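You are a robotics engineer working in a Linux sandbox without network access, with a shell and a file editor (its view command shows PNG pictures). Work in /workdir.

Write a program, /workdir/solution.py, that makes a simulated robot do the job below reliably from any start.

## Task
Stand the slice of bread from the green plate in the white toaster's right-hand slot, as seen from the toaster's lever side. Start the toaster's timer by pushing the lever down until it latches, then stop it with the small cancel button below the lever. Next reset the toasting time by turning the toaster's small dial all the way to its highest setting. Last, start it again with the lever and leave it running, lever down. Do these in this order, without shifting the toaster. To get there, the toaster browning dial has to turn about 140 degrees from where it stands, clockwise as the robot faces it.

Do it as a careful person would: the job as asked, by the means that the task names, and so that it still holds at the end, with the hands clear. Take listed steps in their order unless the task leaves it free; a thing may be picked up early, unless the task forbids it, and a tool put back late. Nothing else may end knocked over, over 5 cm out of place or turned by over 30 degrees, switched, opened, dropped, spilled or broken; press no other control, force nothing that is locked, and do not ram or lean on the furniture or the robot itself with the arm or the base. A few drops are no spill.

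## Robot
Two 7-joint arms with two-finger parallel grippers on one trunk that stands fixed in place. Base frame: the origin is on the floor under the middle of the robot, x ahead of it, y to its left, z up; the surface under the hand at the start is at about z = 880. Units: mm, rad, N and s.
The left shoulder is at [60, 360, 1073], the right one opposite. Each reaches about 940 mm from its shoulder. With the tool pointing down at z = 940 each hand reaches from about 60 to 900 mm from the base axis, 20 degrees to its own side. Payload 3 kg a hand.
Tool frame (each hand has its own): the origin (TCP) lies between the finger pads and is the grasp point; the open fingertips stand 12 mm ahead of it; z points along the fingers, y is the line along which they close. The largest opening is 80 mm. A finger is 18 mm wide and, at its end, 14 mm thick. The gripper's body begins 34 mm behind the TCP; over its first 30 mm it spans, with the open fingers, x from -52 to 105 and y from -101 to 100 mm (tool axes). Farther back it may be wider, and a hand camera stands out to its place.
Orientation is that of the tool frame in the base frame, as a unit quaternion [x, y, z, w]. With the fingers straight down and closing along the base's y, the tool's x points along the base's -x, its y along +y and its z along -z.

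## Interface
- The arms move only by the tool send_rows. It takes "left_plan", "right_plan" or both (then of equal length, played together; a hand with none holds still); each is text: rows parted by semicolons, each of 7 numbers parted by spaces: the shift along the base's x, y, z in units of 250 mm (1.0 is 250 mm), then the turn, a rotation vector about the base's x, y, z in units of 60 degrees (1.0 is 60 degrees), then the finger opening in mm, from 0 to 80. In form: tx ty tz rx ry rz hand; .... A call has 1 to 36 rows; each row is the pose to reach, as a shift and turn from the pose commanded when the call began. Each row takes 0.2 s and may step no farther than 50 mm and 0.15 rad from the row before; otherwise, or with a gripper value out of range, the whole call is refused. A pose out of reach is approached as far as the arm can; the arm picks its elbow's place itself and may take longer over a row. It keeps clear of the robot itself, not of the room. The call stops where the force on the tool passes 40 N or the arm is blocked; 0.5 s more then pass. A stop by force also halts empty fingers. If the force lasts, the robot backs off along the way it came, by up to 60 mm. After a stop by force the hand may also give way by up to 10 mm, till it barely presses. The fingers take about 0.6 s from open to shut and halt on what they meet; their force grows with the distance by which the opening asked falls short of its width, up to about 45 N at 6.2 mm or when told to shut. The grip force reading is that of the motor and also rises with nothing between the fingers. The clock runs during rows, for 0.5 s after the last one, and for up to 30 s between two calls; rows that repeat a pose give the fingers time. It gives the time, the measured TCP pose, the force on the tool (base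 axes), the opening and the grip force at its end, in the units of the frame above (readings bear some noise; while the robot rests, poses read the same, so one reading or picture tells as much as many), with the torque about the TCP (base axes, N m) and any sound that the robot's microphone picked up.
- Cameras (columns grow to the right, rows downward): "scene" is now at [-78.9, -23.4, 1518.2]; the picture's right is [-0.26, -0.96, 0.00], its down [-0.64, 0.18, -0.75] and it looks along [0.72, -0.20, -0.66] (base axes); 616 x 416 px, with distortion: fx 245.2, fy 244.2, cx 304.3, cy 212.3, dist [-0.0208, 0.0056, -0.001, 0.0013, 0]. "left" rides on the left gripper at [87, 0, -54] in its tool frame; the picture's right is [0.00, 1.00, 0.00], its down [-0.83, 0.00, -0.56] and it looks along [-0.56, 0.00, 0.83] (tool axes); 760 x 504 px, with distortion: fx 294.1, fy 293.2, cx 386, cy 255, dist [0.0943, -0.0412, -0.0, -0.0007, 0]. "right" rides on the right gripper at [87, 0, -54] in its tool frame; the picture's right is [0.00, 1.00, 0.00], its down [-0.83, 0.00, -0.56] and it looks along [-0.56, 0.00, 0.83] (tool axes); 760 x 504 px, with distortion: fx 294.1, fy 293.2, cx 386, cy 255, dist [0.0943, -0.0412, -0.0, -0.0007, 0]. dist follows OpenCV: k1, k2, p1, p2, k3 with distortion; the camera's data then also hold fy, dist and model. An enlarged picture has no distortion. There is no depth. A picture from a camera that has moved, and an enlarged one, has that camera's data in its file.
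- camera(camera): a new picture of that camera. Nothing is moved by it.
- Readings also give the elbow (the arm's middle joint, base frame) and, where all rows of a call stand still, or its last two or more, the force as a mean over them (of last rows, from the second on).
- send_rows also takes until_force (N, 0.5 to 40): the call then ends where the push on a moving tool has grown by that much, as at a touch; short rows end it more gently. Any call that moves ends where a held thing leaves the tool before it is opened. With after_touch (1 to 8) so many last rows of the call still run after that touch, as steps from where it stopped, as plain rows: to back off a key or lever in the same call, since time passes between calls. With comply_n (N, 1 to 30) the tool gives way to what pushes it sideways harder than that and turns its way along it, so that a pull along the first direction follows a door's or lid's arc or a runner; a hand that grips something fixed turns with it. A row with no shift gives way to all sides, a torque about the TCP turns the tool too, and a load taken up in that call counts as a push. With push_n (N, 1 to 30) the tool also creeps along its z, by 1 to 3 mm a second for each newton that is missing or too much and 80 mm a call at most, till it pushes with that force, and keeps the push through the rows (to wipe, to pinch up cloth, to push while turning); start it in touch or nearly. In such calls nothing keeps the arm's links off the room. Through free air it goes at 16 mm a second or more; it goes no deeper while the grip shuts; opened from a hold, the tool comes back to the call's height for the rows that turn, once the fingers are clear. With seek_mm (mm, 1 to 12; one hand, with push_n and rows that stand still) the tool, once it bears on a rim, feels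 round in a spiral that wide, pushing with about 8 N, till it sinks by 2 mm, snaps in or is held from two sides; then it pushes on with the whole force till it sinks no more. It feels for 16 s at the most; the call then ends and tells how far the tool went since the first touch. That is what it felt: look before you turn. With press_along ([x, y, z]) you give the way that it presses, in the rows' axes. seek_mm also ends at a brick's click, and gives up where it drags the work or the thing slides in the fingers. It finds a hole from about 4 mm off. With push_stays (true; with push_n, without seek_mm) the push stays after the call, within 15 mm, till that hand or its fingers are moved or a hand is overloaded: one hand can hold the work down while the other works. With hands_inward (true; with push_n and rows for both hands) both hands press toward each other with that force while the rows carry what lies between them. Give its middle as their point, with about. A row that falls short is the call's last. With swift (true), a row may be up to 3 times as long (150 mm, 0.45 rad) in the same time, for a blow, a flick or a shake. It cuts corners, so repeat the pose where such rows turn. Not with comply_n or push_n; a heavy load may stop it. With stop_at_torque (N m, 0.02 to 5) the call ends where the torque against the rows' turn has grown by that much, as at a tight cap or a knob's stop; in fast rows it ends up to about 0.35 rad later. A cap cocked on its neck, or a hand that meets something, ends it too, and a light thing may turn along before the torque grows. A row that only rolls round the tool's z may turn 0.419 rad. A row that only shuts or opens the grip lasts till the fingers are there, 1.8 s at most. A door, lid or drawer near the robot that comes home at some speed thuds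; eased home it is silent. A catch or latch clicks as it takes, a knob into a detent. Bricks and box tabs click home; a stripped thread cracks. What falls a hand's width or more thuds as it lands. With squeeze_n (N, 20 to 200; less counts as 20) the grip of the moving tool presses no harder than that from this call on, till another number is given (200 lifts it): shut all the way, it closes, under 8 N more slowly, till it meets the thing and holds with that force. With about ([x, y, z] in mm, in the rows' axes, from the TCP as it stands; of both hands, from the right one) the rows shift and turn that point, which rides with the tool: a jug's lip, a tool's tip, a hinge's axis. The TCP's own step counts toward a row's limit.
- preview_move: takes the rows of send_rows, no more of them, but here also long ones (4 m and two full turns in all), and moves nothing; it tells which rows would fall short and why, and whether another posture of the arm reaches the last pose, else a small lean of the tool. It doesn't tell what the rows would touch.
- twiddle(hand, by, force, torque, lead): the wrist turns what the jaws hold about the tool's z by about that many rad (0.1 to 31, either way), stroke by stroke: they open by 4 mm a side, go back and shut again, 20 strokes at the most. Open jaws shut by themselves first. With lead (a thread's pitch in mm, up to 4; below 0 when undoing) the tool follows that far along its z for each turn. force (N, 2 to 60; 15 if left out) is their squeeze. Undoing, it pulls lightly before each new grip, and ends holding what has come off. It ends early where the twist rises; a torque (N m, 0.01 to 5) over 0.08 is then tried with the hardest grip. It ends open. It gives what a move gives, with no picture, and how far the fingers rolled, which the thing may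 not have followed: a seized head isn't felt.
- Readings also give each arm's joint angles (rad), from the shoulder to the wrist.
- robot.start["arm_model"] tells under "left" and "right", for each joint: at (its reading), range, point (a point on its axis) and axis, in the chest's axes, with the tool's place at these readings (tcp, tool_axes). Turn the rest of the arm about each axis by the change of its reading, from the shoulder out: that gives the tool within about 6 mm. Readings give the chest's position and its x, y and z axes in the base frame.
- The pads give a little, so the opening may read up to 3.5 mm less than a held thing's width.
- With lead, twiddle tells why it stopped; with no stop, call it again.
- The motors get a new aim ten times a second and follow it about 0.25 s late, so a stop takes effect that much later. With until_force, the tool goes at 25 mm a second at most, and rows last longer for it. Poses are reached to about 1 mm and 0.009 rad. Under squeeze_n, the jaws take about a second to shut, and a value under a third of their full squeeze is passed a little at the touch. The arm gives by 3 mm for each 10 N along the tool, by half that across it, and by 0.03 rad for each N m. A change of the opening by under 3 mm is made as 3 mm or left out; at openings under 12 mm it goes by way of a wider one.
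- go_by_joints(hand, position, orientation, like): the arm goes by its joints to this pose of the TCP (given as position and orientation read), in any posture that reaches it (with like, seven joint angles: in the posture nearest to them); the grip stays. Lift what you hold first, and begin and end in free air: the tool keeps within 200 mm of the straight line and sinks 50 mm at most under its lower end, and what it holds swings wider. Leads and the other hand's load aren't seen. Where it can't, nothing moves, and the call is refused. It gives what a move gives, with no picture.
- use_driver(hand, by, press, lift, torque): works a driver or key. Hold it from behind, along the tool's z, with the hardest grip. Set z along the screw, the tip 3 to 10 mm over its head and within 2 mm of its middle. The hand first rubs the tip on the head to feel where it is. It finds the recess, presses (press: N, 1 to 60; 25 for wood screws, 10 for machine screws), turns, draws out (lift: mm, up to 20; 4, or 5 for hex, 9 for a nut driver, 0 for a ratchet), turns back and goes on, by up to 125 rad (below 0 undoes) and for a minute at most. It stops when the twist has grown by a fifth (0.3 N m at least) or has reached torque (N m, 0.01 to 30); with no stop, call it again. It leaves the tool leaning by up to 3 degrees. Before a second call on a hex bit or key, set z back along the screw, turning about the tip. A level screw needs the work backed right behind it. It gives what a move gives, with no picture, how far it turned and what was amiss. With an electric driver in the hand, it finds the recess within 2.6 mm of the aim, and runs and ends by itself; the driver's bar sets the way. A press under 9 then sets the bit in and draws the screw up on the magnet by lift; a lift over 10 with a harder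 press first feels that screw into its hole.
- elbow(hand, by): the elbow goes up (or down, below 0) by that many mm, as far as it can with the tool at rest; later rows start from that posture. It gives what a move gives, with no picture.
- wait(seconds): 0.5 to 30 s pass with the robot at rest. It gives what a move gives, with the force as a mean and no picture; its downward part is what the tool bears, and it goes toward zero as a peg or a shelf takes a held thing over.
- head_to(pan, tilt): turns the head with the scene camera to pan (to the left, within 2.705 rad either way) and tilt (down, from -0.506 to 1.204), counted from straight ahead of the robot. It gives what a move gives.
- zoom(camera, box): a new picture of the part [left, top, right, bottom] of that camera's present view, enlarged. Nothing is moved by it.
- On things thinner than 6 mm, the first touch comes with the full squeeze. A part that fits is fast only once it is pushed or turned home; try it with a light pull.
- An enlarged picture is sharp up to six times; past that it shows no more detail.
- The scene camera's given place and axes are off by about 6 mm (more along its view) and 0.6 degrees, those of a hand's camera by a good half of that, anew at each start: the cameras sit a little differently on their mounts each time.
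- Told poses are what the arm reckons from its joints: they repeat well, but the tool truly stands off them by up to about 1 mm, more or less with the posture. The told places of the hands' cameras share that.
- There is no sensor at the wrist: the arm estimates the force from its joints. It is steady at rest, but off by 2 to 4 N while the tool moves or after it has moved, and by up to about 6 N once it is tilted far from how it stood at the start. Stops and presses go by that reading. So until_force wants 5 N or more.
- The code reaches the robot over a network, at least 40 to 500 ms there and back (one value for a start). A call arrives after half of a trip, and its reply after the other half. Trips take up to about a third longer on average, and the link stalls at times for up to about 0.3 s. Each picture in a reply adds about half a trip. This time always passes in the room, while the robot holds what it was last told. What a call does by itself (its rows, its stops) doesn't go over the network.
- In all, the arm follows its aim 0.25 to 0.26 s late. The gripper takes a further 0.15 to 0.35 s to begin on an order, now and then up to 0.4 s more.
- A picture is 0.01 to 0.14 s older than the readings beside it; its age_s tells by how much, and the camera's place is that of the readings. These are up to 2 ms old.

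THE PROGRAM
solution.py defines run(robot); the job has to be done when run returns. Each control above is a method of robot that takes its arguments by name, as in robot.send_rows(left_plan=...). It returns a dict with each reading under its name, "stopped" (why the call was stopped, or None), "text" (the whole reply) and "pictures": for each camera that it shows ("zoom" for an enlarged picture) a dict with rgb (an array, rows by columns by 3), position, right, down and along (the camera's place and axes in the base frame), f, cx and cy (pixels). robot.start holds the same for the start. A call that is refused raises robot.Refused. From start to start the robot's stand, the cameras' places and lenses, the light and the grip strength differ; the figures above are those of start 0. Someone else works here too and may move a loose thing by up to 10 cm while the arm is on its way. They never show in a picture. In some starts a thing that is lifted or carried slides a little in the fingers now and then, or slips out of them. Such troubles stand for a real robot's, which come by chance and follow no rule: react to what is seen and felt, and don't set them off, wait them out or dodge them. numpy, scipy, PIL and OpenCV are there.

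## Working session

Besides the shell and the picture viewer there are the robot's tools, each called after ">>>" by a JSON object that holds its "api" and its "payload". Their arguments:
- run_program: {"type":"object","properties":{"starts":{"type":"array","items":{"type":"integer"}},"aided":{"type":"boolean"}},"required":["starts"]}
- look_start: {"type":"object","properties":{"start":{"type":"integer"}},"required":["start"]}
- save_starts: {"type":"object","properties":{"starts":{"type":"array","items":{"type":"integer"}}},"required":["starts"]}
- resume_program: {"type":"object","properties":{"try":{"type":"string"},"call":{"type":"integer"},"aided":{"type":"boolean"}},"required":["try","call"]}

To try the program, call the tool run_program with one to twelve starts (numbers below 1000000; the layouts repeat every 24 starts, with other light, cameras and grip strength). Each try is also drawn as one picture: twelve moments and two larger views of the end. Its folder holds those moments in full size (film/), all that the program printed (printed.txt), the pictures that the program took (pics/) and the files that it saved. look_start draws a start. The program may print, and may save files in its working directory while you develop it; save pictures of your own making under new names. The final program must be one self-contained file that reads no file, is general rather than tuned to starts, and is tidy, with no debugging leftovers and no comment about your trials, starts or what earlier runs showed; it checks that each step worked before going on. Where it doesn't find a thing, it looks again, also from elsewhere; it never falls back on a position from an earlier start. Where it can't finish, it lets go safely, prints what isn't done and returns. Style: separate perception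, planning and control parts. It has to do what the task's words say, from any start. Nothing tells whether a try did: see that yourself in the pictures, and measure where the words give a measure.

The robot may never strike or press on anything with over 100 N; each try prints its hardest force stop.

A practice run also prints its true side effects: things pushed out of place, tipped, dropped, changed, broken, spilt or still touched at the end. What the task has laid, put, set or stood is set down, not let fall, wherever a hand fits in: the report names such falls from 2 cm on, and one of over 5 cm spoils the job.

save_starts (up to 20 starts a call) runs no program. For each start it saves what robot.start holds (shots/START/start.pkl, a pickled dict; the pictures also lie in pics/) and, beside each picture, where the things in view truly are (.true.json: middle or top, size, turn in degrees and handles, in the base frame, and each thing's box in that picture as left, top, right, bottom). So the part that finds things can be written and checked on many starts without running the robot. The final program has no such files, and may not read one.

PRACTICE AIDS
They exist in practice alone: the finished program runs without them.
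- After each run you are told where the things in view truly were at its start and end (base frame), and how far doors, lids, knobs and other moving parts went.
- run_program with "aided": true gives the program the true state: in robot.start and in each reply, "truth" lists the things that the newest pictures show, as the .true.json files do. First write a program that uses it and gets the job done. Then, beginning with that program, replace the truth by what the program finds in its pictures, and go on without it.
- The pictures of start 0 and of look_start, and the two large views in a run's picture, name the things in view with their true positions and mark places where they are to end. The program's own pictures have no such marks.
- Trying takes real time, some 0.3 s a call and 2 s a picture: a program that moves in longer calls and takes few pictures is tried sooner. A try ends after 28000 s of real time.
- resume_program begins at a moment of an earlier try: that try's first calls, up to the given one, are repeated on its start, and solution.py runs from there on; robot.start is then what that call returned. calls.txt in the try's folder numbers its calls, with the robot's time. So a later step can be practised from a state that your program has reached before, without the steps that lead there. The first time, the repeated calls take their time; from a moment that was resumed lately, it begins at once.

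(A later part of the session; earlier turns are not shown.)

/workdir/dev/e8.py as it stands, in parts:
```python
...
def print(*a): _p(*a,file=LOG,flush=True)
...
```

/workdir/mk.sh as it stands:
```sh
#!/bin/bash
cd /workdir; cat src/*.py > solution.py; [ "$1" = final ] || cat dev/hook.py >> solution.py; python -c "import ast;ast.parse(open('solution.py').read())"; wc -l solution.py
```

```bash
cd /workdir && sed -n '/^3[3-9] /,$p' runs/029_start13/log.txt | grep -v find_plate | cut -c1-120 | head -14; echo ==; sed -n '/^4[2-9] /,$p' runs/029_start8/log.txt | grep -v find_plate | cut -c1-250 | head -14; echo ==;  sed -n '/^42 /,$p' runs/029_start3/log.txt | grep  "slice cam\|overhang\|slide send right [0-9][0-9]\|still_lies F\|pick_up send.* w [4-6]\." | cut -c1-112 | head -30
```

```text
33 _insert send left 3 t 77.7 [636.9, 110.2, 1193.8] F [-0.6, 1.8, -1.0] w 5.5 0.1 
34 insert send left 1 t 78.9 [636.9, 110.2, 1193.8] F [-0.9, 1.8, -1.0] w 5.5 0.2  [ 117.  334. 1394.] [0.524, -0.065, -
35 follow_toaster camera left [('bread', 379.0, 0.0, 7.0, ''), ('aster', 802.0, 110.0, 975.0, '')]
   > locate_slots toaster [667.  110.5] -0.1
36 holds_slice camera left [('bread', 379.0, 0.0, 7.0, ''), ('aster', 802.0, 110.0, 975.0, '')]
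   > hides_pads False
37 holds_slice camera left [('bread', 379.0, 0.0, 7.0, ''), ('aster', 802.0, 110.0, 975.0, '')]
   > hides_pads False
38 let_go send left 3 t 83.8 [636.9, 110.2, 1193.8] F [-0.7, 1.8, -0.9] w 35.5 0.0 
39 let_go send left 3 t 85.4 [603.3, 110.4, 1243.5] F [1.3, 1.9, -1.3] w 35.5 0.0 
40 rest send right 1 t 86.5 [539.7, -379.8, 1229.7] F [-0.3, -0.4, -0.1] w 79.6 0.0 
41 rest send left 10 t 89.5 [389.3, 249.8, 1189.9] F [0.2, 0.9, 0.2] w 79.4 0.0 
42 find_slice send right 13 t 93.1 [489.6, -60.8, 1114.1] F [-0.5, 0.7, -1.0] w 79.6 0.2 
43 find_slice camera right [('bread', 379.0, 0.0, 7.0, ''), ('aster', 802.0, 110.0, 975.0, '')]
==
42 find_slice send right 12 t 74.7 [492.0, -111.4, 1113.9] F [-1.4, -1.0, 1.3] w 79.7 0.2 
43 find_slice camera right [('bread', 712.0, -32.0, 919.0, ''), ('aster', 802.0, 60.0, 975.0, '')]
   > find_counter_edge (array([ 400.1, -110.3,  880. ]), array([ 1., -0.,  0.]))
   > find_bread bread [721.5 -31.5 898. ] yaw 14.5 129x98
44 slide_to_ledge send right 12 t 78.8 [539.6, -380.9, 1229.7] F [-1.7, 0.9, -0.5] w 79.7 0.1 
45 slide_to_ledge go_b left 1 t 82.4 [332.0, -5.6, 1050.2] F [2.6, 1.0, 0.4] w 79.7 0.1 
46 slide_to_ledge send left 5 t 84.0 [302.2, -35.8, 924.8] F [1.4, -0.3, 1.1] w 51.7 0.0 
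47 measure_slice send right 16 t 87.8 [724.0, -62.3, 1090.3] F [-1.0, -0.1, 0.3] w 79.7 0.1  right hand out of reach, approached as far as the arm can: row 15 (row 15: the arm is stretched; short by 14.0
48 let_go send left 3 t 89.0 [302.6, -35.2, 925.0] F [2.5, 0.6, 1.1] w 51.7 0.1 
49 let_go send left 3 t 90.2 [246.5, -14.4, 925.2] F [2.1, 0.4, 1.9] w 51.7 0.1 
==
43 find_slice camera right [('bread', 565.0, 104.0, 887.0, ''), ('aster', 852.0, 60.0, 975.0, '')]
48 measure_slice camera right [('bread', 565.0, 104.0, 887.0, ''), ('aster', 852.0, 60.0, 975.0, '')]
   > overhang -68.97868126590811
52 slide send right 26 t 101.1 [466.5, 102.0, 901.9] F [1.0, 1.0, 0.6] w 23.9 0.1 
55 measure_slice camera right [('bread', 469.0, 105.0, 885.0, ''), ('aster', 852.0, 60.0, 975.0, '')]
   > overhang 44.92164530831269
   > overhang 44.92164530831269
62 pick_up send left 3 t 117.3 [415.3, 84.3, 885.9] F [-2.6, 2.7, -3.3] w 4.5 1.6  [ 155.  219. 1352.] [0.976, 0
63 pick_up send left 22 t 122.3 [516.6, 127.2, 1005.3] F [-1.0, 0.9, -2.6] w 4.3 0.8  [  99.  349. 1397.] [0.672
64 holds_slice camera left [('bread', 518.0, 129.0, 943.0, ''), ('aster', 852.0, 60.0, 975.0, '')]
65 holds_slice camera left [('bread', 518.0, 129.0, 943.0, ''), ('aster', 852.0, 60.0, 975.0, '')]
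71 find_slice camera right [('bread', 521.0, 66.0, 887.0, ''), ('aster', 852.0, 60.0, 975.0, '')]
76 measure_slice camera right [('bread', 521.0, 66.0, 887.0, ''), ('aster', 852.0, 60.0, 975.0, '')]
   > overhang -16.17108392394698
80 slide send right 15 t 152.7 [470.3, 63.8, 901.4] F [2.8, 1.2, 2.6] w 23.9 0.0 
83 measure_slice camera right [('bread', 476.0, 66.0, 885.0, ''), ('aster', 852.0, 60.0, 975.0, '')]
85 measure_slice camera right [('bread', 476.0, 66.0, 885.0, ''), ('aster', 852.0, 60.0, 975.0, '')]
   > overhang 27.174220125844784
   > overhang 27.174220125844784
92 pick_up send left 3 t 169.9 [424.4, 53.0, 886.3] F [-1.8, 3.0, -3.0] w 5.5 4.1  [ 162.  220. 1350.] [0.942, 0
93 pick_up send left 23 t 172.0 [450.8, 25.9, 932.0] F [-2.8, 2.3, -3.8] w 4.9 2.9 stopped in row 8 (left hand):
94 pick_up send left 17 t 176.0 [528.7, 80.5, 1003.9] F [-2.3, 0.3, -1.6] w 4.9 2.1  [ 121.  323. 1392.] [0.656,
95 pick_up send left 7 t 178.0 [528.8, 79.6, 1120.0] F [-2.5, 0.8, -2.4] w 4.9 2.4  [  70.  363. 1399.] [0.689, 
   > overhang 27.174220125844784
```

```bash
cd /workdir && rm -rf src_030 && cp -r src src_030 && ./mk.sh final && python - <<'E'
import ast,re
src=open('solution.py').read(); t=ast.parse(src)
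defs=set()
for n in ast.walk(t):
    if isinstance(n,(ast.FunctionDef,ast.ClassDef)): defs.add(n.name)
    if isinstance(n,ast.Name) and isinstance(n.ctx,ast.Store): defs.add(n.id)
    if isinstance(n,ast.Attribute) and isinstance(n.ctx,ast.Store): defs.add(n.attr)
    if isinstance(n,ast.arg): defs.add(n.arg)
    if isinstance(n,ast.alias): defs.add(n.asname or n.name)
print('once:',[d for d in sorted(defs) if len(re.findall(r'\b'+d+r'\b',src))<2])
print('long:',[i for i,l in enumerate(src.split('\n'),1) if len(l)>120 or l!=l.rstrip()])
print(re.findall(r'open\(|pickle|truth|trial|debug|print\(.*',src))
print([m.start() for m in re.finditer(r'\n{4,}',src)], re.findall(r'[^\n]\n(?:def|class) \w+',src))
E
grep -n "#" solution.py | grep -v "=====" ; sed -n '/^# ---- getting the slice/,/^def pinch_depth/p' solution.py | sed -n '28,90p'
```

```text
1238 solution.py
once: ['run']
long: []
['print(f"Stopped: {trouble}. Not done: {\'; \'.join(name for name, _ in steps[index:])}.")', 'print(f"The hands could not be drawn back: {further}.")', 'print("Done: the slice is in the right slot and the toaster runs at its highest setting.")']
[] ['s\nclass Pose', 's\nclass Worktop', 's\nclass Bread']
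14:# Geometry and object models
161:# Perception
236:# ---- where a hand camera truly sits ------------------------------------------------------------------
266:# ---- the toaster -------------------------------------------------------------------------------------
431:# ---- the plate, the counter and the bread ------------------------------------------------------------
562:# Planning
591:LEVEL_YAW_LIMIT = ((-30, 20, 170), (-35, -28, 8))  # by y, how far to the right the level left hand can point
615:# ---- getting the slice off the plate -----------------------------------------------------------------
722:# ---- working the toaster -----------------------------------------------------------------------------
774:# Control
891:# The job
904:    # ---- finding things ----
989:    # ---- the slice ----
1113:    # ---- the controls ----

def fingertip_floor(point, yaw, worktop):
    """The greatest height of plate or counter under the downward fingertips."""
    footprint = sheet(point, heading(yaw), heading(yaw + 90), 9, PUSH_OPENING / 2 + FINGER_THICKNESS, 2.0)
    return max(worktop.height(footprint).max(), COUNTER_Z)


def push_poses(bread, worktop, distance):
    """Fingertip poses that slide the slice toward the robot from behind, just clear of what it lies on."""
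    yaw = np.clip(bread.yaw, -15, 20)
    poses = []
    for travel in np.linspace(22, 9 - distance, int(distance / 4) + 5):
        point = bread.along(bread.length / 2) + travel * heading(yaw)
        poses.append(Pose(lifted(point, fingertip_floor(point, yaw, worktop) + 3 + TIP_AHEAD), fingers_down(yaw=yaw)))
    return poses


def drag_poses(bread, worktop, distance):
    """Fingertip poses that rest lightly on the slice, draw it toward the robot and turn it to suit the pinch."""
    twist = np.clip(np.interp(bread.centre[1], *LEVEL_YAW_LIMIT) + SLOT_LEAN, 10, 25) - bread.yaw
    poses = []
    for share in np.linspace(0, 1, 13):
        point = bread.centre - share * distance * heading(bread.yaw)[0] * worktop.inward
        yaw = (share - 0.5) * twist
        top = fingertip_floor(point, yaw, worktop) + Bread.THICKNESS
        poses.append(Pose(lifted(point, top - DRAG_DEPTH + TIP_AHEAD), fingers_down(yaw=yaw)))
    return poses


def clears_toaster(pose, toaster):
    """Whether the hand, fingers down, passes the toaster and its lever on the way straight down to a pose."""
    inward, left, _ = toaster.local(pose.point(HAND_FAR_SIDE)).T
    outlines = ((0.0, Toaster.HALF_WIDTH), (Toaster.LEVER_UP[0], Toaster.LEVER_HALF_WIDTH))
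    return not any(np.any((inward > front - 2) & (np.abs(left) < half_width + 2)) for front, half_width in outlines)


def slide_poses(bread, worktop, toaster, distance):
    """Push a slice that lies on the plate with room behind it, else drag it; None if the toaster is in the way."""
    on_plate = worktop.from_plate(bread.centre) < Worktop.PLATE_RADIUS
    ways = (way(bread, worktop, distance) for way in ((push_poses, drag_poses) if on_plate else (drag_poses,)))
    return next((poses for poses in ways if clears_toaster(poses[0], toaster)), None)


def pinch_depth(bread, worktop):
```

>>> {"api": "run_program", "payload": {"starts": [216,217,218,219,220,221,222,223,224,225,226,227]}}

```text
start 216: the program ran to its end; ended at 170 s after 106 calls; force stops 0; side effects: none; picture: runs/030_start216/film.png
truly, at the start (base frame, mm): slice of bread middle [566.0, -110.0, 898.0]; toaster lever middle [821.0, 60.0, 1006.0], slid to -0.0 (shut 0.0, open 76.0); toaster cancel button middle [715.0, 90.0, 918.0], slid to -0.0 (shut 0.0, open 2.0); toaster browning dial middle [712.0, 30.0, 918.0], turned to 100.0 degrees (shut 0.0, open 250.0); little oven temperature dial middle [683.0, 269.0, 1072.0], turned to -0.0 degrees (shut 0.0, open 270.0); little oven timer dial middle [683.0, 269.0, 974.0], turned to 0.0 degrees (shut 0.0, open 270.0); little oven door middle [697.0, 489.0, 1023.0], turned to -0.0 degrees (shut 0.0, open 88.0); argan oil bottle middle [957.0, 395.0, 1510.0], turned -87.0 degrees
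truly, at the end (base frame, mm): toaster lever middle [821.0, 60.0, 931.0], slid to 75.4 (shut 0.0, open 76.0); toaster cancel button middle [715.0, 90.0, 918.0], slid to -0.0 (shut 0.0, open 2.0); toaster browning dial middle [711.0, 30.0, 918.0], turned to 250.0 degrees (shut 0.0, open 250.0); little oven temperature dial middle [683.0, 269.0, 1072.0], turned to -0.0 degrees (shut 0.0, open 270.0); lamb cube middle [530.0, -410.0, 902.0], turned 130.0 degrees; lamb cube middle [570.0, -388.0, 902.0], turned 110.0 degrees; lamb cube middle [570.0, -432.0, 902.0], turned 90.0 degrees; milk feeding bottle middle [680.0, -300.0, 939.0], turned -90.0 degrees; painted plate middle [555.0, -410.0, 892.0], turned 90.0 degrees; little oven timer dial middle [683.0, 269.0, 974.0], turned to 0.0 degrees (shut 0.0, open 270.0); yoghurt milk glass middle [725.0, -219.0, 911.0], turned 90.0 degrees; mincer crank middle [401.0, -630.0, 938.0], turned to -0.0 degrees (shut 0.0, open 360.0); little oven door middle [697.0, 489.0, 1023.0], turned to -0.0 degrees (shut 0.0, open 88.0); painted plate middle [630.0, -630.0, 892.0], turned 90.0 degrees; painted plate middle [565.0, -110.0, 892.0], turned 90.0 degrees
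truly, parts that move: toaster lever slides from 0 (shut) to 76 (open) mm: -0 at the start, -0 to 75.5 on the way, 75.4 at the end; toaster cancel button slides from 0 (shut) to 2 (open) mm: -0 at the start, -0 to 2 on the way, -0 at the end; toaster browning dial turns from 0 (shut) to 250 (open) degrees: 100 at the start, 99.9 to 250 on the way, 250 at the end; little oven temperature dial turns from 0 (shut) to 270 (open) degrees: -0 at the start, -0 to -0 on the way, -0 at the end; little oven timer dial turns from 0 (shut) to 270 (open) degrees: 0 at the start, 0 to 0 on the way, 0 at the end; little oven door turns from 0 (shut) to 88 (open) degrees: -0 at the start, -0 to -0 on the way, -0 at the end; mincer crank turns from 0 (shut) to 360 (open) degrees: -0 at the start, -0 to -0 on the way, -0 at the end; saffron drawer slides from 0 (shut) to 105 (open) mm: -0 at the start, -0 to -0 on the way, -0 at the end
Done: the slice is in the right slot and the toaster runs at its highest setting.

start 217: the program ran to its end; ended at 192 s after 107 calls; force stops 0; side effects: none; picture: runs/030_start217/film.png
truly, at the start (base frame, mm): slice of bread middle [516.0, -60.0, 898.0]; toaster lever middle [771.0, 110.0, 1006.0], slid to -0.0 (shut 0.0, open 76.0); toaster cancel button middle [665.0, 140.0, 918.0], slid to -0.0 (shut 0.0, open 2.0); toaster browning dial middle [662.0, 80.0, 918.0], turned to 100.0 degrees (shut 0.0, open 250.0); little oven temperature dial middle [633.0, 319.0, 1072.0], turned to -0.0 degrees (shut 0.0, open 270.0); milk feeding bottle middle [630.0, -250.0, 939.0], turned -90.0 degrees; thyme drawer middle [941.0, -214.0, 1332.0], slid to -0.0 (shut 0.0, open 105.0); yoghurt maker cover middle [840.0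, -160.0, 994.0], turned -90.0 degrees; bay drawer middle [941.0, -114.0, 1332.0], slid to -0.0 (shut 0.0, open 105.0); yoghurt milk glass middle [675.0, -169.0, 911.0], turned 90.0 degrees; nigella drawer middle [941.0, -214.0, 1432.0], slid to 0.0 (shut 0.0, open 105.0); little oven timer dial middle [633.0, 319.0, 974.0], turned to 0.0 degrees (shut 0.0, open 270.0); lamb cube middle [520.0, -338.0, 902.0], turned 110.0 degrees; fenugreek drawer middle [941.0, -114.0, 1432.0], slid to 0.0 (shut 0.0, open 105.0); yoghurt maker button middle [741.0, -160.0, 896.0], slid to -0.0 (shut 0.0, open 3.0); lamb cube middle [520.0, -382.0, 902.0], turned 90.0 degrees
truly, at the end (base frame, mm): toaster lever middle [771.0, 110.0, 931.0], slid to 75.4 (shut 0.0, open 76.0); toaster cancel button middle [665.0, 140.0, 918.0], slid to -0.0 (shut 0.0, open 2.0); toaster browning dial middle [661.0, 80.0, 918.0], turned to 249.9 degrees (shut 0.0, open 250.0); lamb cube middle [520.0, -382.0, 902.0], turned 90.0 degrees; lamb cube middle [520.0, -338.0, 902.0], turned 110.0 degrees; little oven timer dial middle [633.0, 319.0, 974.0], turned to 0.0 degrees (shut 0.0, open 270.0); lamb cube middle [480.0, -360.0, 902.0], turned 130.0 degrees; milk feeding bottle middle [630.0, -250.0, 939.0], turned -90.0 degrees; painted plate middle [505.0, -360.0, 892.0], turned 90.0 degrees; painted plate middle [580.0, -580.0, 892.0], turned 90.0 degrees; mincer crank middle [351.0, -580.0, 938.0], turned to -0.0 degrees (shut 0.0, open 360.0); yoghurt milk glass middle [675.0, -169.0, 911.0], turned 90.0 degrees; mastic drawer middle [941.0, -414.0, 1332.0], slid to -0.0 (shut 0.0, open 105.0); churn crank middle [850.0, -641.0, 1131.0], turned to -0.0 degrees (shut 0.0, open 360.0); fennel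 drawer middle [941.0, -314.0, 1332.0], slid to -0.0 (shut 0.0, open 105.0); little oven door middle [647.0, 539.0, 1023.0], turned to -0.0 degrees (shut 0.0, open 88.0)
truly, parts that move: toaster lever slides from 0 (shut) to 76 (open) mm: -0 at the start, -0 to 75.8 on the way, 75.4 at the end; toaster cancel button slides from 0 (shut) to 2 (open) mm: -0 at the start, -0 to 1.5 on the way, -0 at the end; toaster browning dial turns from 0 (shut) to 250 (open) degrees: 100 at the start, 100 to 250 on the way, 249.9 at the end; little oven temperature dial turns from 0 (shut) to 270 (open) degrees: -0 at the start, -0 to -0 on the way, -0 at the end; thyme drawer slides from 0 (shut) to 105 (open) mm: -0 at the start, -0 to -0 on the way, -0 at the end; bay drawer slides from 0 (shut) to 105 (open) mm: -0 at the start, -0 to -0 on the way, -0 at the end; nigella drawer slides from 0 (shut) to 105 (open) mm: 0 at the start, 0 to 0 on the way, 0 at the end; little oven timer dial turns from 0 (shut) to 270 (open) degrees: 0 at the start, 0 to 0 on the way, 0 at the end
Done: the slice is in the right slot and the toaster runs at its highest setting.

start 218: the program ran to its end; ended at 167 s after 105 calls; force stops 0; side effects: none; picture: runs/030_start218/film.png
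truly, at the start (base frame, mm): slice of bread middle [516.0, -110.0, 898.0]; toaster lever middle [771.0, 60.0, 1006.0], slid to -0.0 (shut 0.0, open 76.0); toaster cancel button middle [665.0, 90.0, 918.0], slid to -0.0 (shut 0.0, open 2.0); toaster browning dial middle [662.0, 30.0, 918.0], turned to 100.0 degrees (shut 0.0, open 250.0); little oven temperature dial middle [633.0, 269.0, 1072.0], turned to -0.0 degrees (shut 0.0, open 270.0); little oven timer dial middle [633.0, 269.0, 974.0], turned to 0.0 degrees (shut 0.0, open 270.0); milk feeding bottle middle [630.0, -300.0, 939.0], turned -90.0 degrees; little oven door middle [647.0, 489.0, 1023.0], turned to -0.0 degrees (shut 0.0, open 88.0); lamb cube middle [520.0, -388.0, 902.0], turned 110.0 degrees; yoghurt milk glass middle [675.0, -219.0, 911.0], turned 90.0 degrees; thyme drawer middle [941.0, -264.0, 1332.0], slid to -0.0 (shut 0.0, open 105.0); yoghurt maker cover middle [840.0, -210.0, 994.0], turned -90.0 degrees; lamb cube middle [480.0, -410.0, 902.0], turned 130.0 degrees; lamb cube middle [520.0, -432.0, 902.0], turned 90.0 degrees; fennel drawer middle [941.0, -364.0, 1332.0], slid to -0.0 (shut 0.0, open 105.0); painted plate middle [505.0, -410.0, 892.0], turned 90.0 degrees
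truly, at the end (base frame, mm): toaster lever middle [771.0, 60.0, 931.0], slid to 75.4 (shut 0.0, open 76.0); toaster cancel button middle [665.0, 90.0, 918.0], slid to -0.0 (shut 0.0, open 2.0); toaster browning dial middle [661.0, 30.0, 918.0], turned to 250.0 degrees (shut 0.0, open 250.0); little oven temperature dial middle [633.0, 269.0, 1072.0], turned to -0.0 degrees (shut 0.0, open 270.0); milk feeding bottle middle [630.0, -300.0, 939.0], turned -90.0 degrees; little oven timer dial middle [633.0, 269.0, 974.0], turned to 0.0 degrees (shut 0.0, open 270.0); lamb cube middle [520.0, -388.0, 902.0], turned 110.0 degrees; lamb cube middle [520.0, -432.0, 902.0], turned 90.0 degrees; lamb cube middle [480.0, -410.0, 902.0], turned 130.0 degrees; painted plate middle [505.0, -410.0, 892.0], turned 90.0 degrees; yoghurt milk glass middle [675.0, -219.0, 911.0], turned 90.0 degrees; little oven door middle [647.0, 489.0, 1023.0], turned to -0.0 degrees (shut 0.0, open 88.0); fennel drawer middle [941.0, -364.0, 1332.0], slid to -0.0 (shut 0.0, open 105.0); yoghurt maker cover middle [840.0, -210.0, 994.0], turned -90.0 degrees; mastic drawer middle [941.0, -464.0, 1332.0], slid to -0.0 (shut 0.0, open 105.0); painted plate middle [580.0, -630.0, 892.0], turned 90.0 degrees
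truly, parts that move: toaster lever slides from 0 (shut) to 76 (open) mm: -0 at the start, -0 to 75.5 on the way, 75.4 at the end; toaster cancel button slides from 0 (shut) to 2 (open) mm: -0 at the start, -0 to 2 on the way, -0 at the end; toaster browning dial turns from 0 (shut) to 250 (open) degrees: 100 at the start, 100 to 250 on the way, 250 at the end; little oven temperature dial turns from 0 (shut) to 270 (open) degrees: -0 at the start, -0 to -0 on the way, -0 at the end; little oven timer dial turns from 0 (shut) to 270 (open) degrees: 0 at the start, 0 to 0 on the way, 0 at the end; little oven door turns from 0 (shut) to 88 (open) degrees: -0 at the start, -0 to -0 on the way, -0 at the end; thyme drawer slides from 0 (shut) to 105 (open) mm: -0 at the start, -0 to -0 on the way, -0 at the end; fennel drawer slides from 0 (shut) to 105 (open) mm: -0 at the start, -0 to -0 on the way, -0 at the end
Done: the slice is in the right slot and the toaster runs at its highest setting.

start 219: the program ran to its end; ended at 196 s after 105 calls; force stops 0; side effects: none; picture: runs/030_start219/film.png
truly, at the start (base frame, mm): slice of bread middle [566.0, -110.0, 898.0]; toaster lever middle [821.0, 60.0, 1006.0], slid to -0.0 (shut 0.0, open 76.0); toaster cancel button middle [715.0, 90.0, 918.0], slid to -0.0 (shut 0.0, open 2.0); toaster browning dial middle [712.0, 30.0, 918.0], turned to 100.0 degrees (shut 0.0, open 250.0); little oven temperature dial middle [683.0, 269.0, 1072.0], turned to -0.0 degrees (shut 0.0, open 270.0); little oven timer dial middle [683.0, 269.0, 974.0], turned to 0.0 degrees (shut 0.0, open 270.0); little oven door middle [697.0, 489.0, 1023.0], turned to -0.0 degrees (shut 0.0, open 88.0);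 milk feeding bottle middle [680.0, -300.0, 939.0], turned -90.0 degrees; lamb cube middle [570.0, -388.0, 902.0], turned 110.0 degrees; painted plate middle [565.0, -110.0, 892.0], turned 90.0 degrees; lamb cube middle [530.0, -410.0, 902.0], turned 130.0 degrees; yoghurt milk glass middle [725.0, -219.0, 911.0], turned 90.0 degrees
truly, at the end (base frame, mm): slice of bread middle [842.0, 27.0, 979.0]; toaster lever middle [821.0, 60.0, 931.0], slid to 75.4 (shut 0.0, open 76.0); toaster cancel button middle [715.0, 90.0, 918.0], slid to -0.0 (shut 0.0, open 2.0); toaster browning dial middle [712.0, 30.0, 918.0], turned to 250.0 degrees (shut 0.0, open 250.0); little oven temperature dial middle [683.0, 269.0, 1072.0], turned to -0.0 degrees (shut 0.0, open 270.0); lamb cube middle [570.0, -388.0, 902.0], turned 110.0 degrees; lamb cube middle [530.0, -410.0, 902.0], turned 130.0 degrees; lamb cube middle [570.0, -432.0, 902.0], turned 90.0 degrees; milk feeding bottle middle [680.0, -300.0, 939.0], turned -90.0 degrees; painted plate middle [555.0, -410.0, 892.0], turned 90.0 degrees; little oven timer dial middle [683.0, 269.0, 974.0], turned to 0.0 degrees (shut 0.0, open 270.0); yoghurt milk glass middle [725.0, -219.0, 911.0], turned 90.0 degrees; mincer crank middle [401.0, -630.0, 938.0], turned to -0.0 degrees (shut 0.0, open 360.0); little oven door middle [697.0, 489.0, 1023.0], turned to -0.0 degrees (shut 0.0, open 88.0); painted plate middle [630.0, -630.0, 892.0], turned 90.0 degrees; painted plate middle [565.0, -110.0, 892.0], turned 90.0 degrees
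truly, parts that move: toaster lever slides from 0 (shut) to 76 (open) mm: -0 at the start, -0 to 75.5 on the way, 75.4 at the end; toaster cancel button slides from 0 (shut) to 2 (open) mm: -0 at the start, -0 to 2 on the way, -0 at the end; toaster browning dial turns from 0 (shut) to 250 (open) degrees: 100 at the start, 99.9 to 250 on the way, 250 at the end; little oven temperature dial turns from 0 (shut) to 270 (open) degrees: -0 at the start, -0 to -0 on the way, -0 at the end; little oven timer dial turns from 0 (shut) to 270 (open) degrees: 0 at the start, 0 to 0 on the way, 0 at the end; little oven door turns from 0 (shut) to 88 (open) degrees: -0 at the start, -0 to -0 on the way, -0 at the end; mincer crank turns from 0 (shut) to 360 (open) degrees: -0 at the start, -0 to -0 on the way, -0 at the end; saffron drawer slides from 0 (shut) to 105 (open) mm: -0 at the start, -0 to -0 on the way, -0 at the end
Done: the slice is in the right slot and the toaster runs at its highest setting.

start 220: the program ran to its end; ended at 192 s after 105 calls; force stops 0; side effects: none; picture: runs/030_start220/film.png
truly, at the start (base frame, mm): slice of bread middle [516.0, -60.0, 898.0]; toaster lever middle [771.0, 110.0, 1006.0], slid to -0.0 (shut 0.0, open 76.0); toaster cancel button middle [665.0, 140.0, 918.0], slid to -0.0 (shut 0.0, open 2.0); toaster browning dial middle [662.0, 80.0, 918.0], turned to 100.0 degrees (shut 0.0, open 250.0); little oven temperature dial middle [633.0, 319.0, 1072.0], turned to -0.0 degrees (shut 0.0, open 270.0); little oven door middle [647.0, 539.0, 1023.0], turned to -0.0 degrees (shut 0.0, open 88.0); little oven timer dial middle [633.0, 319.0, 974.0], turned to 0.0 degrees (shut 0.0, open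 270.0); painted plate middle [515.0, -60.0, 892.0], turned 90.0 degrees; milk feeding bottle middle [630.0, -250.0, 939.0], turned -90.0 degrees; yoghurt milk glass middle [675.0, -169.0, 911.0], turned 90.0 degrees; lamb cube middle [520.0, -338.0, 902.0], turned 110.0 degrees; lamb cube middle [480.0, -360.0, 902.0], turned 130.0 degrees; argan oil bottle middle [907.0, 445.0, 1510.0], turned -87.0 degrees; painted plate middle [505.0, -360.0, 892.0], turned 90.0 degrees; lamb cube middle [520.0, -382.0, 902.0], turned 90.0 degrees; yoghurt maker button middle [741.0, -160.0, 896.0], slid to -0.0 (shut 0.0, open 3.0)
truly, at the end (base frame, mm): toaster lever middle [771.0, 110.0, 931.0], slid to 75.4 (shut 0.0, open 76.0); toaster cancel button middle [665.0, 141.0, 918.0], slid to -0.0 (shut 0.0, open 2.0); toaster browning dial middle [661.0, 81.0, 918.0], turned to 250.0 degrees (shut 0.0, open 250.0); little oven temperature dial middle [633.0, 319.0, 1072.0], turned to -0.0 degrees (shut 0.0, open 270.0); lamb cube middle [520.0, -382.0, 902.0], turned 90.0 degrees; lamb cube middle [520.0, -338.0, 902.0], turned 110.0 degrees; little oven timer dial middle [633.0, 319.0, 974.0], turned to 0.0 degrees (shut 0.0, open 270.0); lamb cube middle [480.0, -360.0, 902.0], turned 130.0 degrees; milk feeding bottle middle [630.0, -250.0, 939.0], turned -90.0 degrees; painted plate middle [505.0, -360.0, 892.0], turned 90.0 degrees; painted plate middle [580.0, -580.0, 892.0], turned 90.0 degrees; mincer crank middle [351.0, -580.0, 938.0], turned to -0.0 degrees (shut 0.0, open 360.0); yoghurt milk glass middle [675.0, -169.0, 911.0], turned 90.0 degrees; mastic drawer middle [941.0, -414.0, 1332.0], slid to -0.0 (shut 0.0, open 105.0); churn crank middle [850.0,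 -641.0, 1131.0], turned to -0.0 degrees (shut 0.0, open 360.0); fennel drawer middle [941.0, -314.0, 1332.0], slid to -0.0 (shut 0.0, open 105.0)
truly, parts that move: toaster lever slides from 0 (shut) to 76 (open) mm: -0 at the start, -0 to 75.5 on the way, 75.4 at the end; toaster cancel button slides from 0 (shut) to 2 (open) mm: -0 at the start, -0 to 2 on the way, -0 at the end; toaster browning dial turns from 0 (shut) to 250 (open) degrees: 100 at the start, 99.7 to 250 on the way, 250 at the end; little oven temperature dial turns from 0 (shut) to 270 (open) degrees: -0 at the start, -0 to -0 on the way, -0 at the end; little oven door turns from 0 (shut) to 88 (open) degrees: -0 at the start, -0 to -0 on the way, -0 at the end; little oven timer dial turns from 0 (shut) to 270 (open) degrees: 0 at the start, 0 to 0 on the way, 0 at the end; yoghurt maker button slides from 0 (shut) to 3 (open) mm: -0 at the start, -0 to -0 on the way, -0 at the end; mincer crank turns from 0 (shut) to 360 (open) degrees: -0 at the start, -0 to -0 on the way, -0 at the end
Done: the slice is in the right slot and the toaster runs at its highest setting.

start 221: the program ran to its end; ended at 192 s after 106 calls; force stops 0; side effects: none; picture: runs/030_start221/film.png
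truly, at the start (base frame, mm): slice of bread middle [516.0, -110.0, 898.0]; toaster lever middle [771.0, 60.0, 1006.0], slid to -0.0 (shut 0.0, open 76.0); toaster cancel button middle [665.0, 90.0, 918.0], slid to -0.0 (shut 0.0, open 2.0); toaster browning dial middle [662.0, 30.0, 918.0], turned to 100.0 degrees (shut 0.0, open 250.0); little oven temperature dial middle [633.0, 269.0, 1072.0], turned to -0.0 degrees (shut 0.0, open 270.0); little oven timer dial middle [633.0, 269.0, 974.0], turned to 0.0 degrees (shut 0.0, open 270.0); milk feeding bottle middle [630.0, -300.0, 939.0], turned -90.0 degrees; little oven door middle [647.0, 489.0, 1023.0], turned to -0.0 degrees (shut 0.0, open 88.0); thyme drawer middle [941.0, -264.0, 1332.0], slid to -0.0 (shut 0.0, open 105.0); yoghurt maker cover middle [840.0, -210.0, 994.0], turned -90.0 degrees; yoghurt milk glass middle [675.0, -219.0, 911.0], turned 90.0 degrees; bay drawer middle [941.0, -164.0, 1332.0], slid to -0.0 (shut 0.0, open 105.0); nigella drawer middle [941.0, -264.0, 1432.0], slid to 0.0 (shut 0.0, open 105.0); lamb cube middle [520.0, -388.0, 902.0], turned 110.0 degrees; yoghurt maker button middle [741.0, -210.0, 896.0], slid to -0.0 (shut 0.0, open 3.0); lamb cube middle [520.0, -432.0, 902.0], turned 90.0 degrees
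truly, at the end (base frame, mm): toaster lever middle [771.0, 60.0, 931.0], slid to 75.4 (shut 0.0, open 76.0); toaster cancel button middle [665.0, 90.0, 918.0], slid to -0.0 (shut 0.0, open 2.0); toaster browning dial middle [661.0, 30.0, 918.0], turned to 250.0 degrees (shut 0.0, open 250.0); little oven temperature dial middle [633.0, 269.0, 1072.0], turned to -0.0 degrees (shut 0.0, open 270.0); milk feeding bottle middle [630.0, -300.0, 939.0], turned -90.0 degrees; little oven timer dial middle [633.0, 269.0, 974.0], turned to 0.0 degrees (shut 0.0, open 270.0); lamb cube middle [520.0, -388.0, 902.0], turned 110.0 degrees; lamb cube middle [520.0, -432.0, 902.0], turned 90.0 degrees; lamb cube middle [480.0, -410.0, 902.0], turned 130.0 degrees; painted plate middle [505.0, -410.0, 892.0], turned 90.0 degrees; yoghurt milk glass middle [675.0, -219.0, 911.0], turned 90.0 degrees; little oven door middle [647.0, 489.0, 1023.0], turned to -0.0 degrees (shut 0.0, open 88.0); fennel drawer middle [941.0, -364.0, 1332.0], slid to -0.0 (shut 0.0, open 105.0); yoghurt maker cover middle [840.0, -210.0, 994.0], turned -90.0 degrees; mastic drawer middle [941.0, -464.0, 1332.0], slid to -0.0 (shut 0.0, open 105.0); painted plate middle [580.0, -630.0, 892.0], turned 90.0 degrees
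truly, parts that move: toaster lever slides from 0 (shut) to 76 (open) mm: -0 at the start, -0 to 75.5 on the way, 75.4 at the end; toaster cancel button slides from 0 (shut) to 2 (open) mm: -0 at the start, -0 to 1.6 on the way, -0 at the end; toaster browning dial turns from 0 (shut) to 250 (open) degrees: 100 at the start, 99.8 to 250 on the way, 250 at the end; little oven temperature dial turns from 0 (shut) to 270 (open) degrees: -0 at the start, -0 to -0 on the way, -0 at the end; little oven timer dial turns from 0 (shut) to 270 (open) degrees: 0 at the start, 0 to 0 on the way, 0 at the end; little oven door turns from 0 (shut) to 88 (open) degrees: -0 at the start, -0 to -0 on the way, -0 at the end; thyme drawer slides from 0 (shut) to 105 (open) mm: -0 at the start, -0 to -0 on the way, -0 at the end; bay drawer slides from 0 (shut) to 105 (open) mm: -0 at the start, -0 to -0 on the way, -0 at the end
Done: the slice is in the right slot and the toaster runs at its highest setting.

start 222: the program ran to its end; ended at 200 s after 105 calls; force stops 0; side effects: none; picture: runs/030_start222/film.png
truly, at the start (base frame, mm): slice of bread middle [566.0, -110.0, 898.0]; toaster lever middle [821.0, 60.0, 1006.0], slid to -0.0 (shut 0.0, open 76.0); toaster cancel button middle [715.0, 90.0, 918.0], slid to -0.0 (shut 0.0, open 2.0); toaster browning dial middle [712.0, 30.0, 918.0], turned to 100.0 degrees (shut 0.0, open 250.0); little oven temperature dial middle [683.0, 269.0, 1072.0], turned to -0.0 degrees (shut 0.0, open 270.0); little oven timer dial middle [683.0, 269.0, 974.0], turned to 0.0 degrees (shut 0.0, open 270.0); little oven door middle [697.0, 489.0, 1023.0], turned to -0.0 degrees (shut 0.0, open 88.0);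 painted plate middle [565.0, -110.0, 892.0], turned 90.0 degrees
truly, at the end (base frame, mm): toaster lever middle [821.0, 60.0, 931.0], slid to 75.4 (shut 0.0, open 76.0); toaster cancel button middle [715.0, 89.0, 918.0], slid to -0.0 (shut 0.0, open 2.0); toaster browning dial middle [712.0, 29.0, 918.0], turned to 250.0 degrees (shut 0.0, open 250.0); little oven temperature dial middle [683.0, 269.0, 1072.0], turned to -0.0 degrees (shut 0.0, open 270.0); lamb cube middle [570.0, -388.0, 902.0], turned 110.0 degrees; lamb cube middle [530.0, -410.0, 902.0], turned 130.0 degrees; lamb cube middle [570.0, -432.0, 902.0], turned 90.0 degrees; milk feeding bottle middle [680.0, -300.0, 939.0], turned -90.0 degrees; painted plate middle [555.0, -410.0, 892.0], turned 90.0 degrees; little oven timer dial middle [683.0, 269.0, 974.0], turned to 0.0 degrees (shut 0.0, open 270.0); yoghurt milk glass middle [725.0, -219.0, 911.0], turned 90.0 degrees; mincer crank middle [401.0, -630.0, 938.0], turned to -0.0 degrees (shut 0.0, open 360.0); little oven door middle [697.0, 489.0, 1023.0], turned to -0.0 degrees (shut 0.0, open 88.0); painted plate middle [630.0, -630.0, 892.0], turned 90.0 degrees; painted plate middle [565.0, -110.0, 892.0], turned 90.0 degrees
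truly, parts that move: toaster lever slides from 0 (shut) to 76 (open) mm: -0 at the start, -0 to 75.5 on the way, 75.4 at the end; toaster cancel button slides from 0 (shut) to 2 (open) mm: -0 at the start, -0 to 2 on the way, -0 at the end; toaster browning dial turns from 0 (shut) to 250 (open) degrees: 100 at the start, 100 to 250 on the way, 250 at the end; little oven temperature dial turns from 0 (shut) to 270 (open) degrees: -0 at the start, -0 to -0 on the way, -0 at the end; little oven timer dial turns from 0 (shut) to 270 (open) degrees: 0 at the start, 0 to 0 on the way, 0 at the end; little oven door turns from 0 (shut) to 88 (open) degrees: -0 at the start, -0 to -0 on the way, -0 at the end; mincer crank turns from 0 (shut) to 360 (open) degrees: -0 at the start, -0 to -0 on the way, -0 at the end; saffron drawer slides from 0 (shut) to 105 (open) mm: -0 at the start, -0 to -0 on the way, -0 at the end
Done: the slice is in the right slot and the toaster runs at its highest setting.

start 223: the program ran to its end; ended at 202 s after 106 calls; force stops 0; side effects: none; picture: runs/030_start223/film.png
truly, at the start (base frame, mm): slice of bread middle [516.0, -60.0, 898.0]; toaster lever middle [771.0, 110.0, 1006.0], slid to -0.0 (shut 0.0, open 76.0); toaster cancel button middle [665.0, 140.0, 918.0], slid to -0.0 (shut 0.0, open 2.0); toaster browning dial middle [662.0, 80.0, 918.0], turned to 100.0 degrees (shut 0.0, open 250.0); little oven temperature dial middle [633.0, 319.0, 1072.0], turned to -0.0 degrees (shut 0.0, open 270.0); little oven timer dial middle [633.0, 319.0, 974.0], turned to 0.0 degrees (shut 0.0, open 270.0); milk feeding bottle middle [630.0, -250.0, 939.0], turned -90.0 degrees; lamb cube middle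 [520.0, -338.0, 902.0], turned 110.0 degrees; yoghurt milk glass middle [675.0, -169.0, 911.0], turned 90.0 degrees; painted plate middle [515.0, -60.0, 892.0], turned 90.0 degrees; lamb cube middle [480.0, -360.0, 902.0], turned 130.0 degrees; little oven door middle [647.0, 539.0, 1023.0], turned to -0.0 degrees (shut 0.0, open 88.0); lamb cube middle [520.0, -382.0, 902.0], turned 90.0 degrees; painted plate middle [505.0, -360.0, 892.0], turned 90.0 degrees; yoghurt maker cover middle [840.0, -160.0, 994.0], turned -90.0 degrees; thyme drawer middle [941.0, -214.0, 1332.0], slid to -0.0 (shut 0.0, open 105.0)
truly, at the end (base frame, mm): slice of bread middle [794.0, 85.0, 979.0]; toaster lever middle [771.0, 110.0, 931.0], slid to 75.4 (shut 0.0, open 76.0); toaster cancel button middle [665.0, 140.0, 918.0], slid to -0.0 (shut 0.0, open 2.0); toaster browning dial middle [661.0, 80.0, 918.0], turned to 250.0 degrees (shut 0.0, open 250.0); little oven temperature dial middle [633.0, 319.0, 1072.0], turned to -0.0 degrees (shut 0.0, open 270.0); lamb cube middle [520.0, -382.0, 902.0], turned 90.0 degrees; lamb cube middle [520.0, -338.0, 902.0], turned 110.0 degrees; little oven timer dial middle [633.0, 319.0, 974.0], turned to 0.0 degrees (shut 0.0, open 270.0); lamb cube middle [480.0, -360.0, 902.0], turned 130.0 degrees; milk feeding bottle middle [630.0, -250.0, 939.0], turned -90.0 degrees; painted plate middle [505.0, -360.0, 892.0], turned 90.0 degrees; painted plate middle [580.0, -580.0, 892.0], turned 90.0 degrees; mincer crank middle [351.0, -580.0, 938.0], turned to -0.0 degrees (shut 0.0, open 360.0); yoghurt milk glass middle [675.0, -169.0, 911.0], turned 90.0 degrees; mastic drawer middle [941.0, -414.0, 1332.0], slid to -0.0 (shut 0.0, open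 105.0); churn crank middle [850.0, -641.0, 1131.0], turned to -0.0 degrees (shut 0.0, open 360.0)
truly, parts that move: toaster lever slides from 0 (shut) to 76 (open) mm: -0 at the start, -0 to 75.8 on the way, 75.4 at the end; toaster cancel button slides from 0 (shut) to 2 (open) mm: -0 at the start, -0 to 2 on the way, -0 at the end; toaster browning dial turns from 0 (shut) to 250 (open) degrees: 100 at the start, 100 to 250 on the way, 250 at the end; little oven temperature dial turns from 0 (shut) to 270 (open) degrees: -0 at the start, -0 to -0 on the way, -0 at the end; little oven timer dial turns from 0 (shut) to 270 (open) degrees: 0 at the start, 0 to 0 on the way, 0 at the end; little oven door turns from 0 (shut) to 88 (open) degrees: -0 at the start, -0 to -0 on the way, -0 at the end; thyme drawer slides from 0 (shut) to 105 (open) mm: -0 at the start, -0 to -0 on the way, -0 at the end; mincer crank turns from 0 (shut) to 360 (open) degrees: -0 at the start, -0 to -0 on the way, -0 at the end
Done: the slice is in the right slot and the toaster runs at its highest setting.

start 224: the program ran to its end; ended at 171 s after 105 calls; force stops 0; side effects: none; picture: runs/030_start224/film.png
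truly, at the start (base frame, mm): slice of bread middle [516.0, -109.0, 898.0]; toaster lever middle [771.0, 60.0, 1006.0], slid to -0.0 (shut 0.0, open 76.0); toaster cancel button middle [665.0, 90.0, 918.0], slid to -0.0 (shut 0.0, open 2.0); toaster browning dial middle [662.0, 30.0, 918.0], turned to 100.0 degrees (shut 0.0, open 250.0); little oven temperature dial middle [633.0, 269.0, 1072.0], turned to -0.0 degrees (shut 0.0, open 270.0); little oven timer dial middle [633.0, 269.0, 974.0], turned to 0.0 degrees (shut 0.0, open 270.0); little oven door middle [647.0, 489.0, 1023.0], turned to -0.0 degrees (shut 0.0, open 88.0); bay drawer middle [941.0, -164.0, 1332.0], slid to -0.0 (shut 0.0, open 105.0); thyme drawer middle [941.0, -264.0, 1332.0], slid to -0.0 (shut 0.0, open 105.0); yoghurt maker cover middle [840.0, -210.0, 994.0], turned -90.0 degrees; milk feeding bottle middle [630.0, -300.0, 939.0], turned -90.0 degrees; clove drawer middle [941.0, -64.0, 1332.0], slid to -0.0 (shut 0.0, open 105.0); fenugreek drawer middle [941.0, -164.0, 1432.0], slid to 0.0 (shut 0.0, open 105.0); yoghurt milk glass middle [675.0, -219.0, 911.0], turned 90.0 degrees; rosebud drawer middle [941.0, -64.0, 1432.0], slid to 0.0 (shut 0.0, open 105.0); yoghurt maker button middle [741.0, -210.0, 896.0], slid to -0.0 (shut 0.0, open 3.0)
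truly, at the end (base frame, mm): slice of bread middle [790.0, 36.0, 979.0]; toaster lever middle [771.0, 60.0, 931.0], slid to 75.4 (shut 0.0, open 76.0); toaster cancel button middle [665.0, 91.0, 918.0], slid to -0.0 (shut 0.0, open 2.0); toaster browning dial middle [661.0, 31.0, 918.0], turned to 250.0 degrees (shut 0.0, open 250.0); little oven temperature dial middle [633.0, 269.0, 1072.0], turned to -0.0 degrees (shut 0.0, open 270.0); milk feeding bottle middle [630.0, -300.0, 939.0], turned -90.0 degrees; little oven timer dial middle [633.0, 269.0, 974.0], turned to 0.0 degrees (shut 0.0, open 270.0); lamb cube middle [520.0, -388.0, 902.0], turned 110.0 degrees; lamb cube middle [520.0, -432.0, 902.0], turned 90.0 degrees; lamb cube middle [480.0, -410.0, 902.0], turned 130.0 degrees; painted plate middle [505.0, -410.0, 892.0], turned 90.0 degrees; yoghurt milk glass middle [675.0, -219.0, 911.0], turned 90.0 degrees; little oven door middle [647.0, 489.0, 1023.0], turned to -0.0 degrees (shut 0.0, open 88.0); fennel drawer middle [941.0, -364.0, 1332.0], slid to -0.0 (shut 0.0, open 105.0); yoghurt maker cover middle [840.0, -210.0, 994.0], turned -90.0 degrees; mastic drawer middle [941.0, -464.0, 1332.0], slid to -0.0 (shut 0.0, open 105.0)
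truly, parts that move: toaster lever slides from 0 (shut) to 76 (open) mm: -0 at the start, -0 to 75.5 on the way, 75.4 at the end; toaster cancel button slides from 0 (shut) to 2 (open) mm: -0 at the start, -0 to 2 on the way, -0 at the end; toaster browning dial turns from 0 (shut) to 250 (open) degrees: 100 at the start, 99.9 to 250 on the way, 250 at the end; little oven temperature dial turns from 0 (shut) to 270 (open) degrees: -0 at the start, -0 to -0 on the way, -0 at the end; little oven timer dial turns from 0 (shut) to 270 (open) degrees: 0 at the start, 0 to 0 on the way, 0 at the end; little oven door turns from 0 (shut) to 88 (open) degrees: -0 at the start, -0 to -0 on the way, -0 at the end; bay drawer slides from 0 (shut) to 105 (open) mm: -0 at the start, -0 to -0 on the way, -0 at the end; thyme drawer slides from 0 (shut) to 105 (open) mm: -0 at the start, -0 to -0 on the way, -0 at the end
Done: the slice is in the right slot and the toaster runs at its highest setting.

start 225: the program ran to its end; ended at 168 s after 105 calls; force stops 0; side effects: none; picture: runs/030_start225/film.png
truly, at the start (base frame, mm): slice of bread middle [516.0, -60.0, 898.0]; toaster lever middle [771.0, 110.0, 1006.0], slid to -0.0 (shut 0.0, open 76.0); toaster cancel button middle [665.0, 140.0, 918.0], slid to -0.0 (shut 0.0, open 2.0); toaster browning dial middle [662.0, 80.0, 918.0], turned to 100.0 degrees (shut 0.0, open 250.0); little oven temperature dial middle [633.0, 319.0, 1072.0], turned to -0.0 degrees (shut 0.0, open 270.0); milk feeding bottle middle [630.0, -250.0, 939.0], turned -90.0 degrees; little oven door middle [647.0, 539.0, 1023.0], turned to -0.0 degrees (shut 0.0, open 88.0); little oven timer dial middle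 [633.0, 319.0, 974.0], turned to 0.0 degrees (shut 0.0, open 270.0); lamb cube middle [520.0, -338.0, 902.0], turned 110.0 degrees; yoghurt milk glass middle [675.0, -169.0, 911.0], turned 90.0 degrees; lamb cube middle [480.0, -360.0, 902.0], turned 130.0 degrees; lamb cube middle [520.0, -382.0, 902.0], turned 90.0 degrees; painted plate middle [505.0, -360.0, 892.0], turned 90.0 degrees; yoghurt maker cover middle [840.0, -160.0, 994.0], turned -90.0 degrees; painted plate middle [515.0, -60.0, 892.0], turned 90.0 degrees; yoghurt maker button middle [741.0, -160.0, 896.0], slid to -0.0 (shut 0.0, open 3.0)
truly, at the end (base frame, mm): slice of bread middle [794.0, 81.0, 979.0]; toaster lever middle [771.0, 110.0, 931.0], slid to 75.4 (shut 0.0, open 76.0); toaster cancel button middle [665.0, 140.0, 918.0], slid to -0.0 (shut 0.0, open 2.0); toaster browning dial middle [661.0, 80.0, 918.0], turned to 250.0 degrees (shut 0.0, open 250.0); little oven temperature dial middle [633.0, 319.0, 1072.0], turned to -0.0 degrees (shut 0.0, open 270.0); lamb cube middle [520.0, -382.0, 902.0], turned 90.0 degrees; lamb cube middle [520.0, -338.0, 902.0], turned 110.0 degrees; little oven timer dial middle [633.0, 319.0, 974.0], turned to 0.0 degrees (shut 0.0, open 270.0); lamb cube middle [480.0, -360.0, 902.0], turned 130.0 degrees; milk feeding bottle middle [630.0, -250.0, 939.0], turned -90.0 degrees; painted plate middle [505.0, -360.0, 892.0], turned 90.0 degrees; painted plate middle [580.0, -580.0, 892.0], turned 90.0 degrees; mincer crank middle [351.0, -580.0, 938.0], turned to -0.0 degrees (shut 0.0, open 360.0); yoghurt milk glass middle [675.0, -169.0, 911.0], turned 90.0 degrees; mastic drawer middle [941.0, -414.0, 1332.0], slid to -0.0 (shut 0.0, open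 105.0); churn crank middle [850.0, -641.0, 1131.0], turned to -0.0 degrees (shut 0.0, open 360.0)
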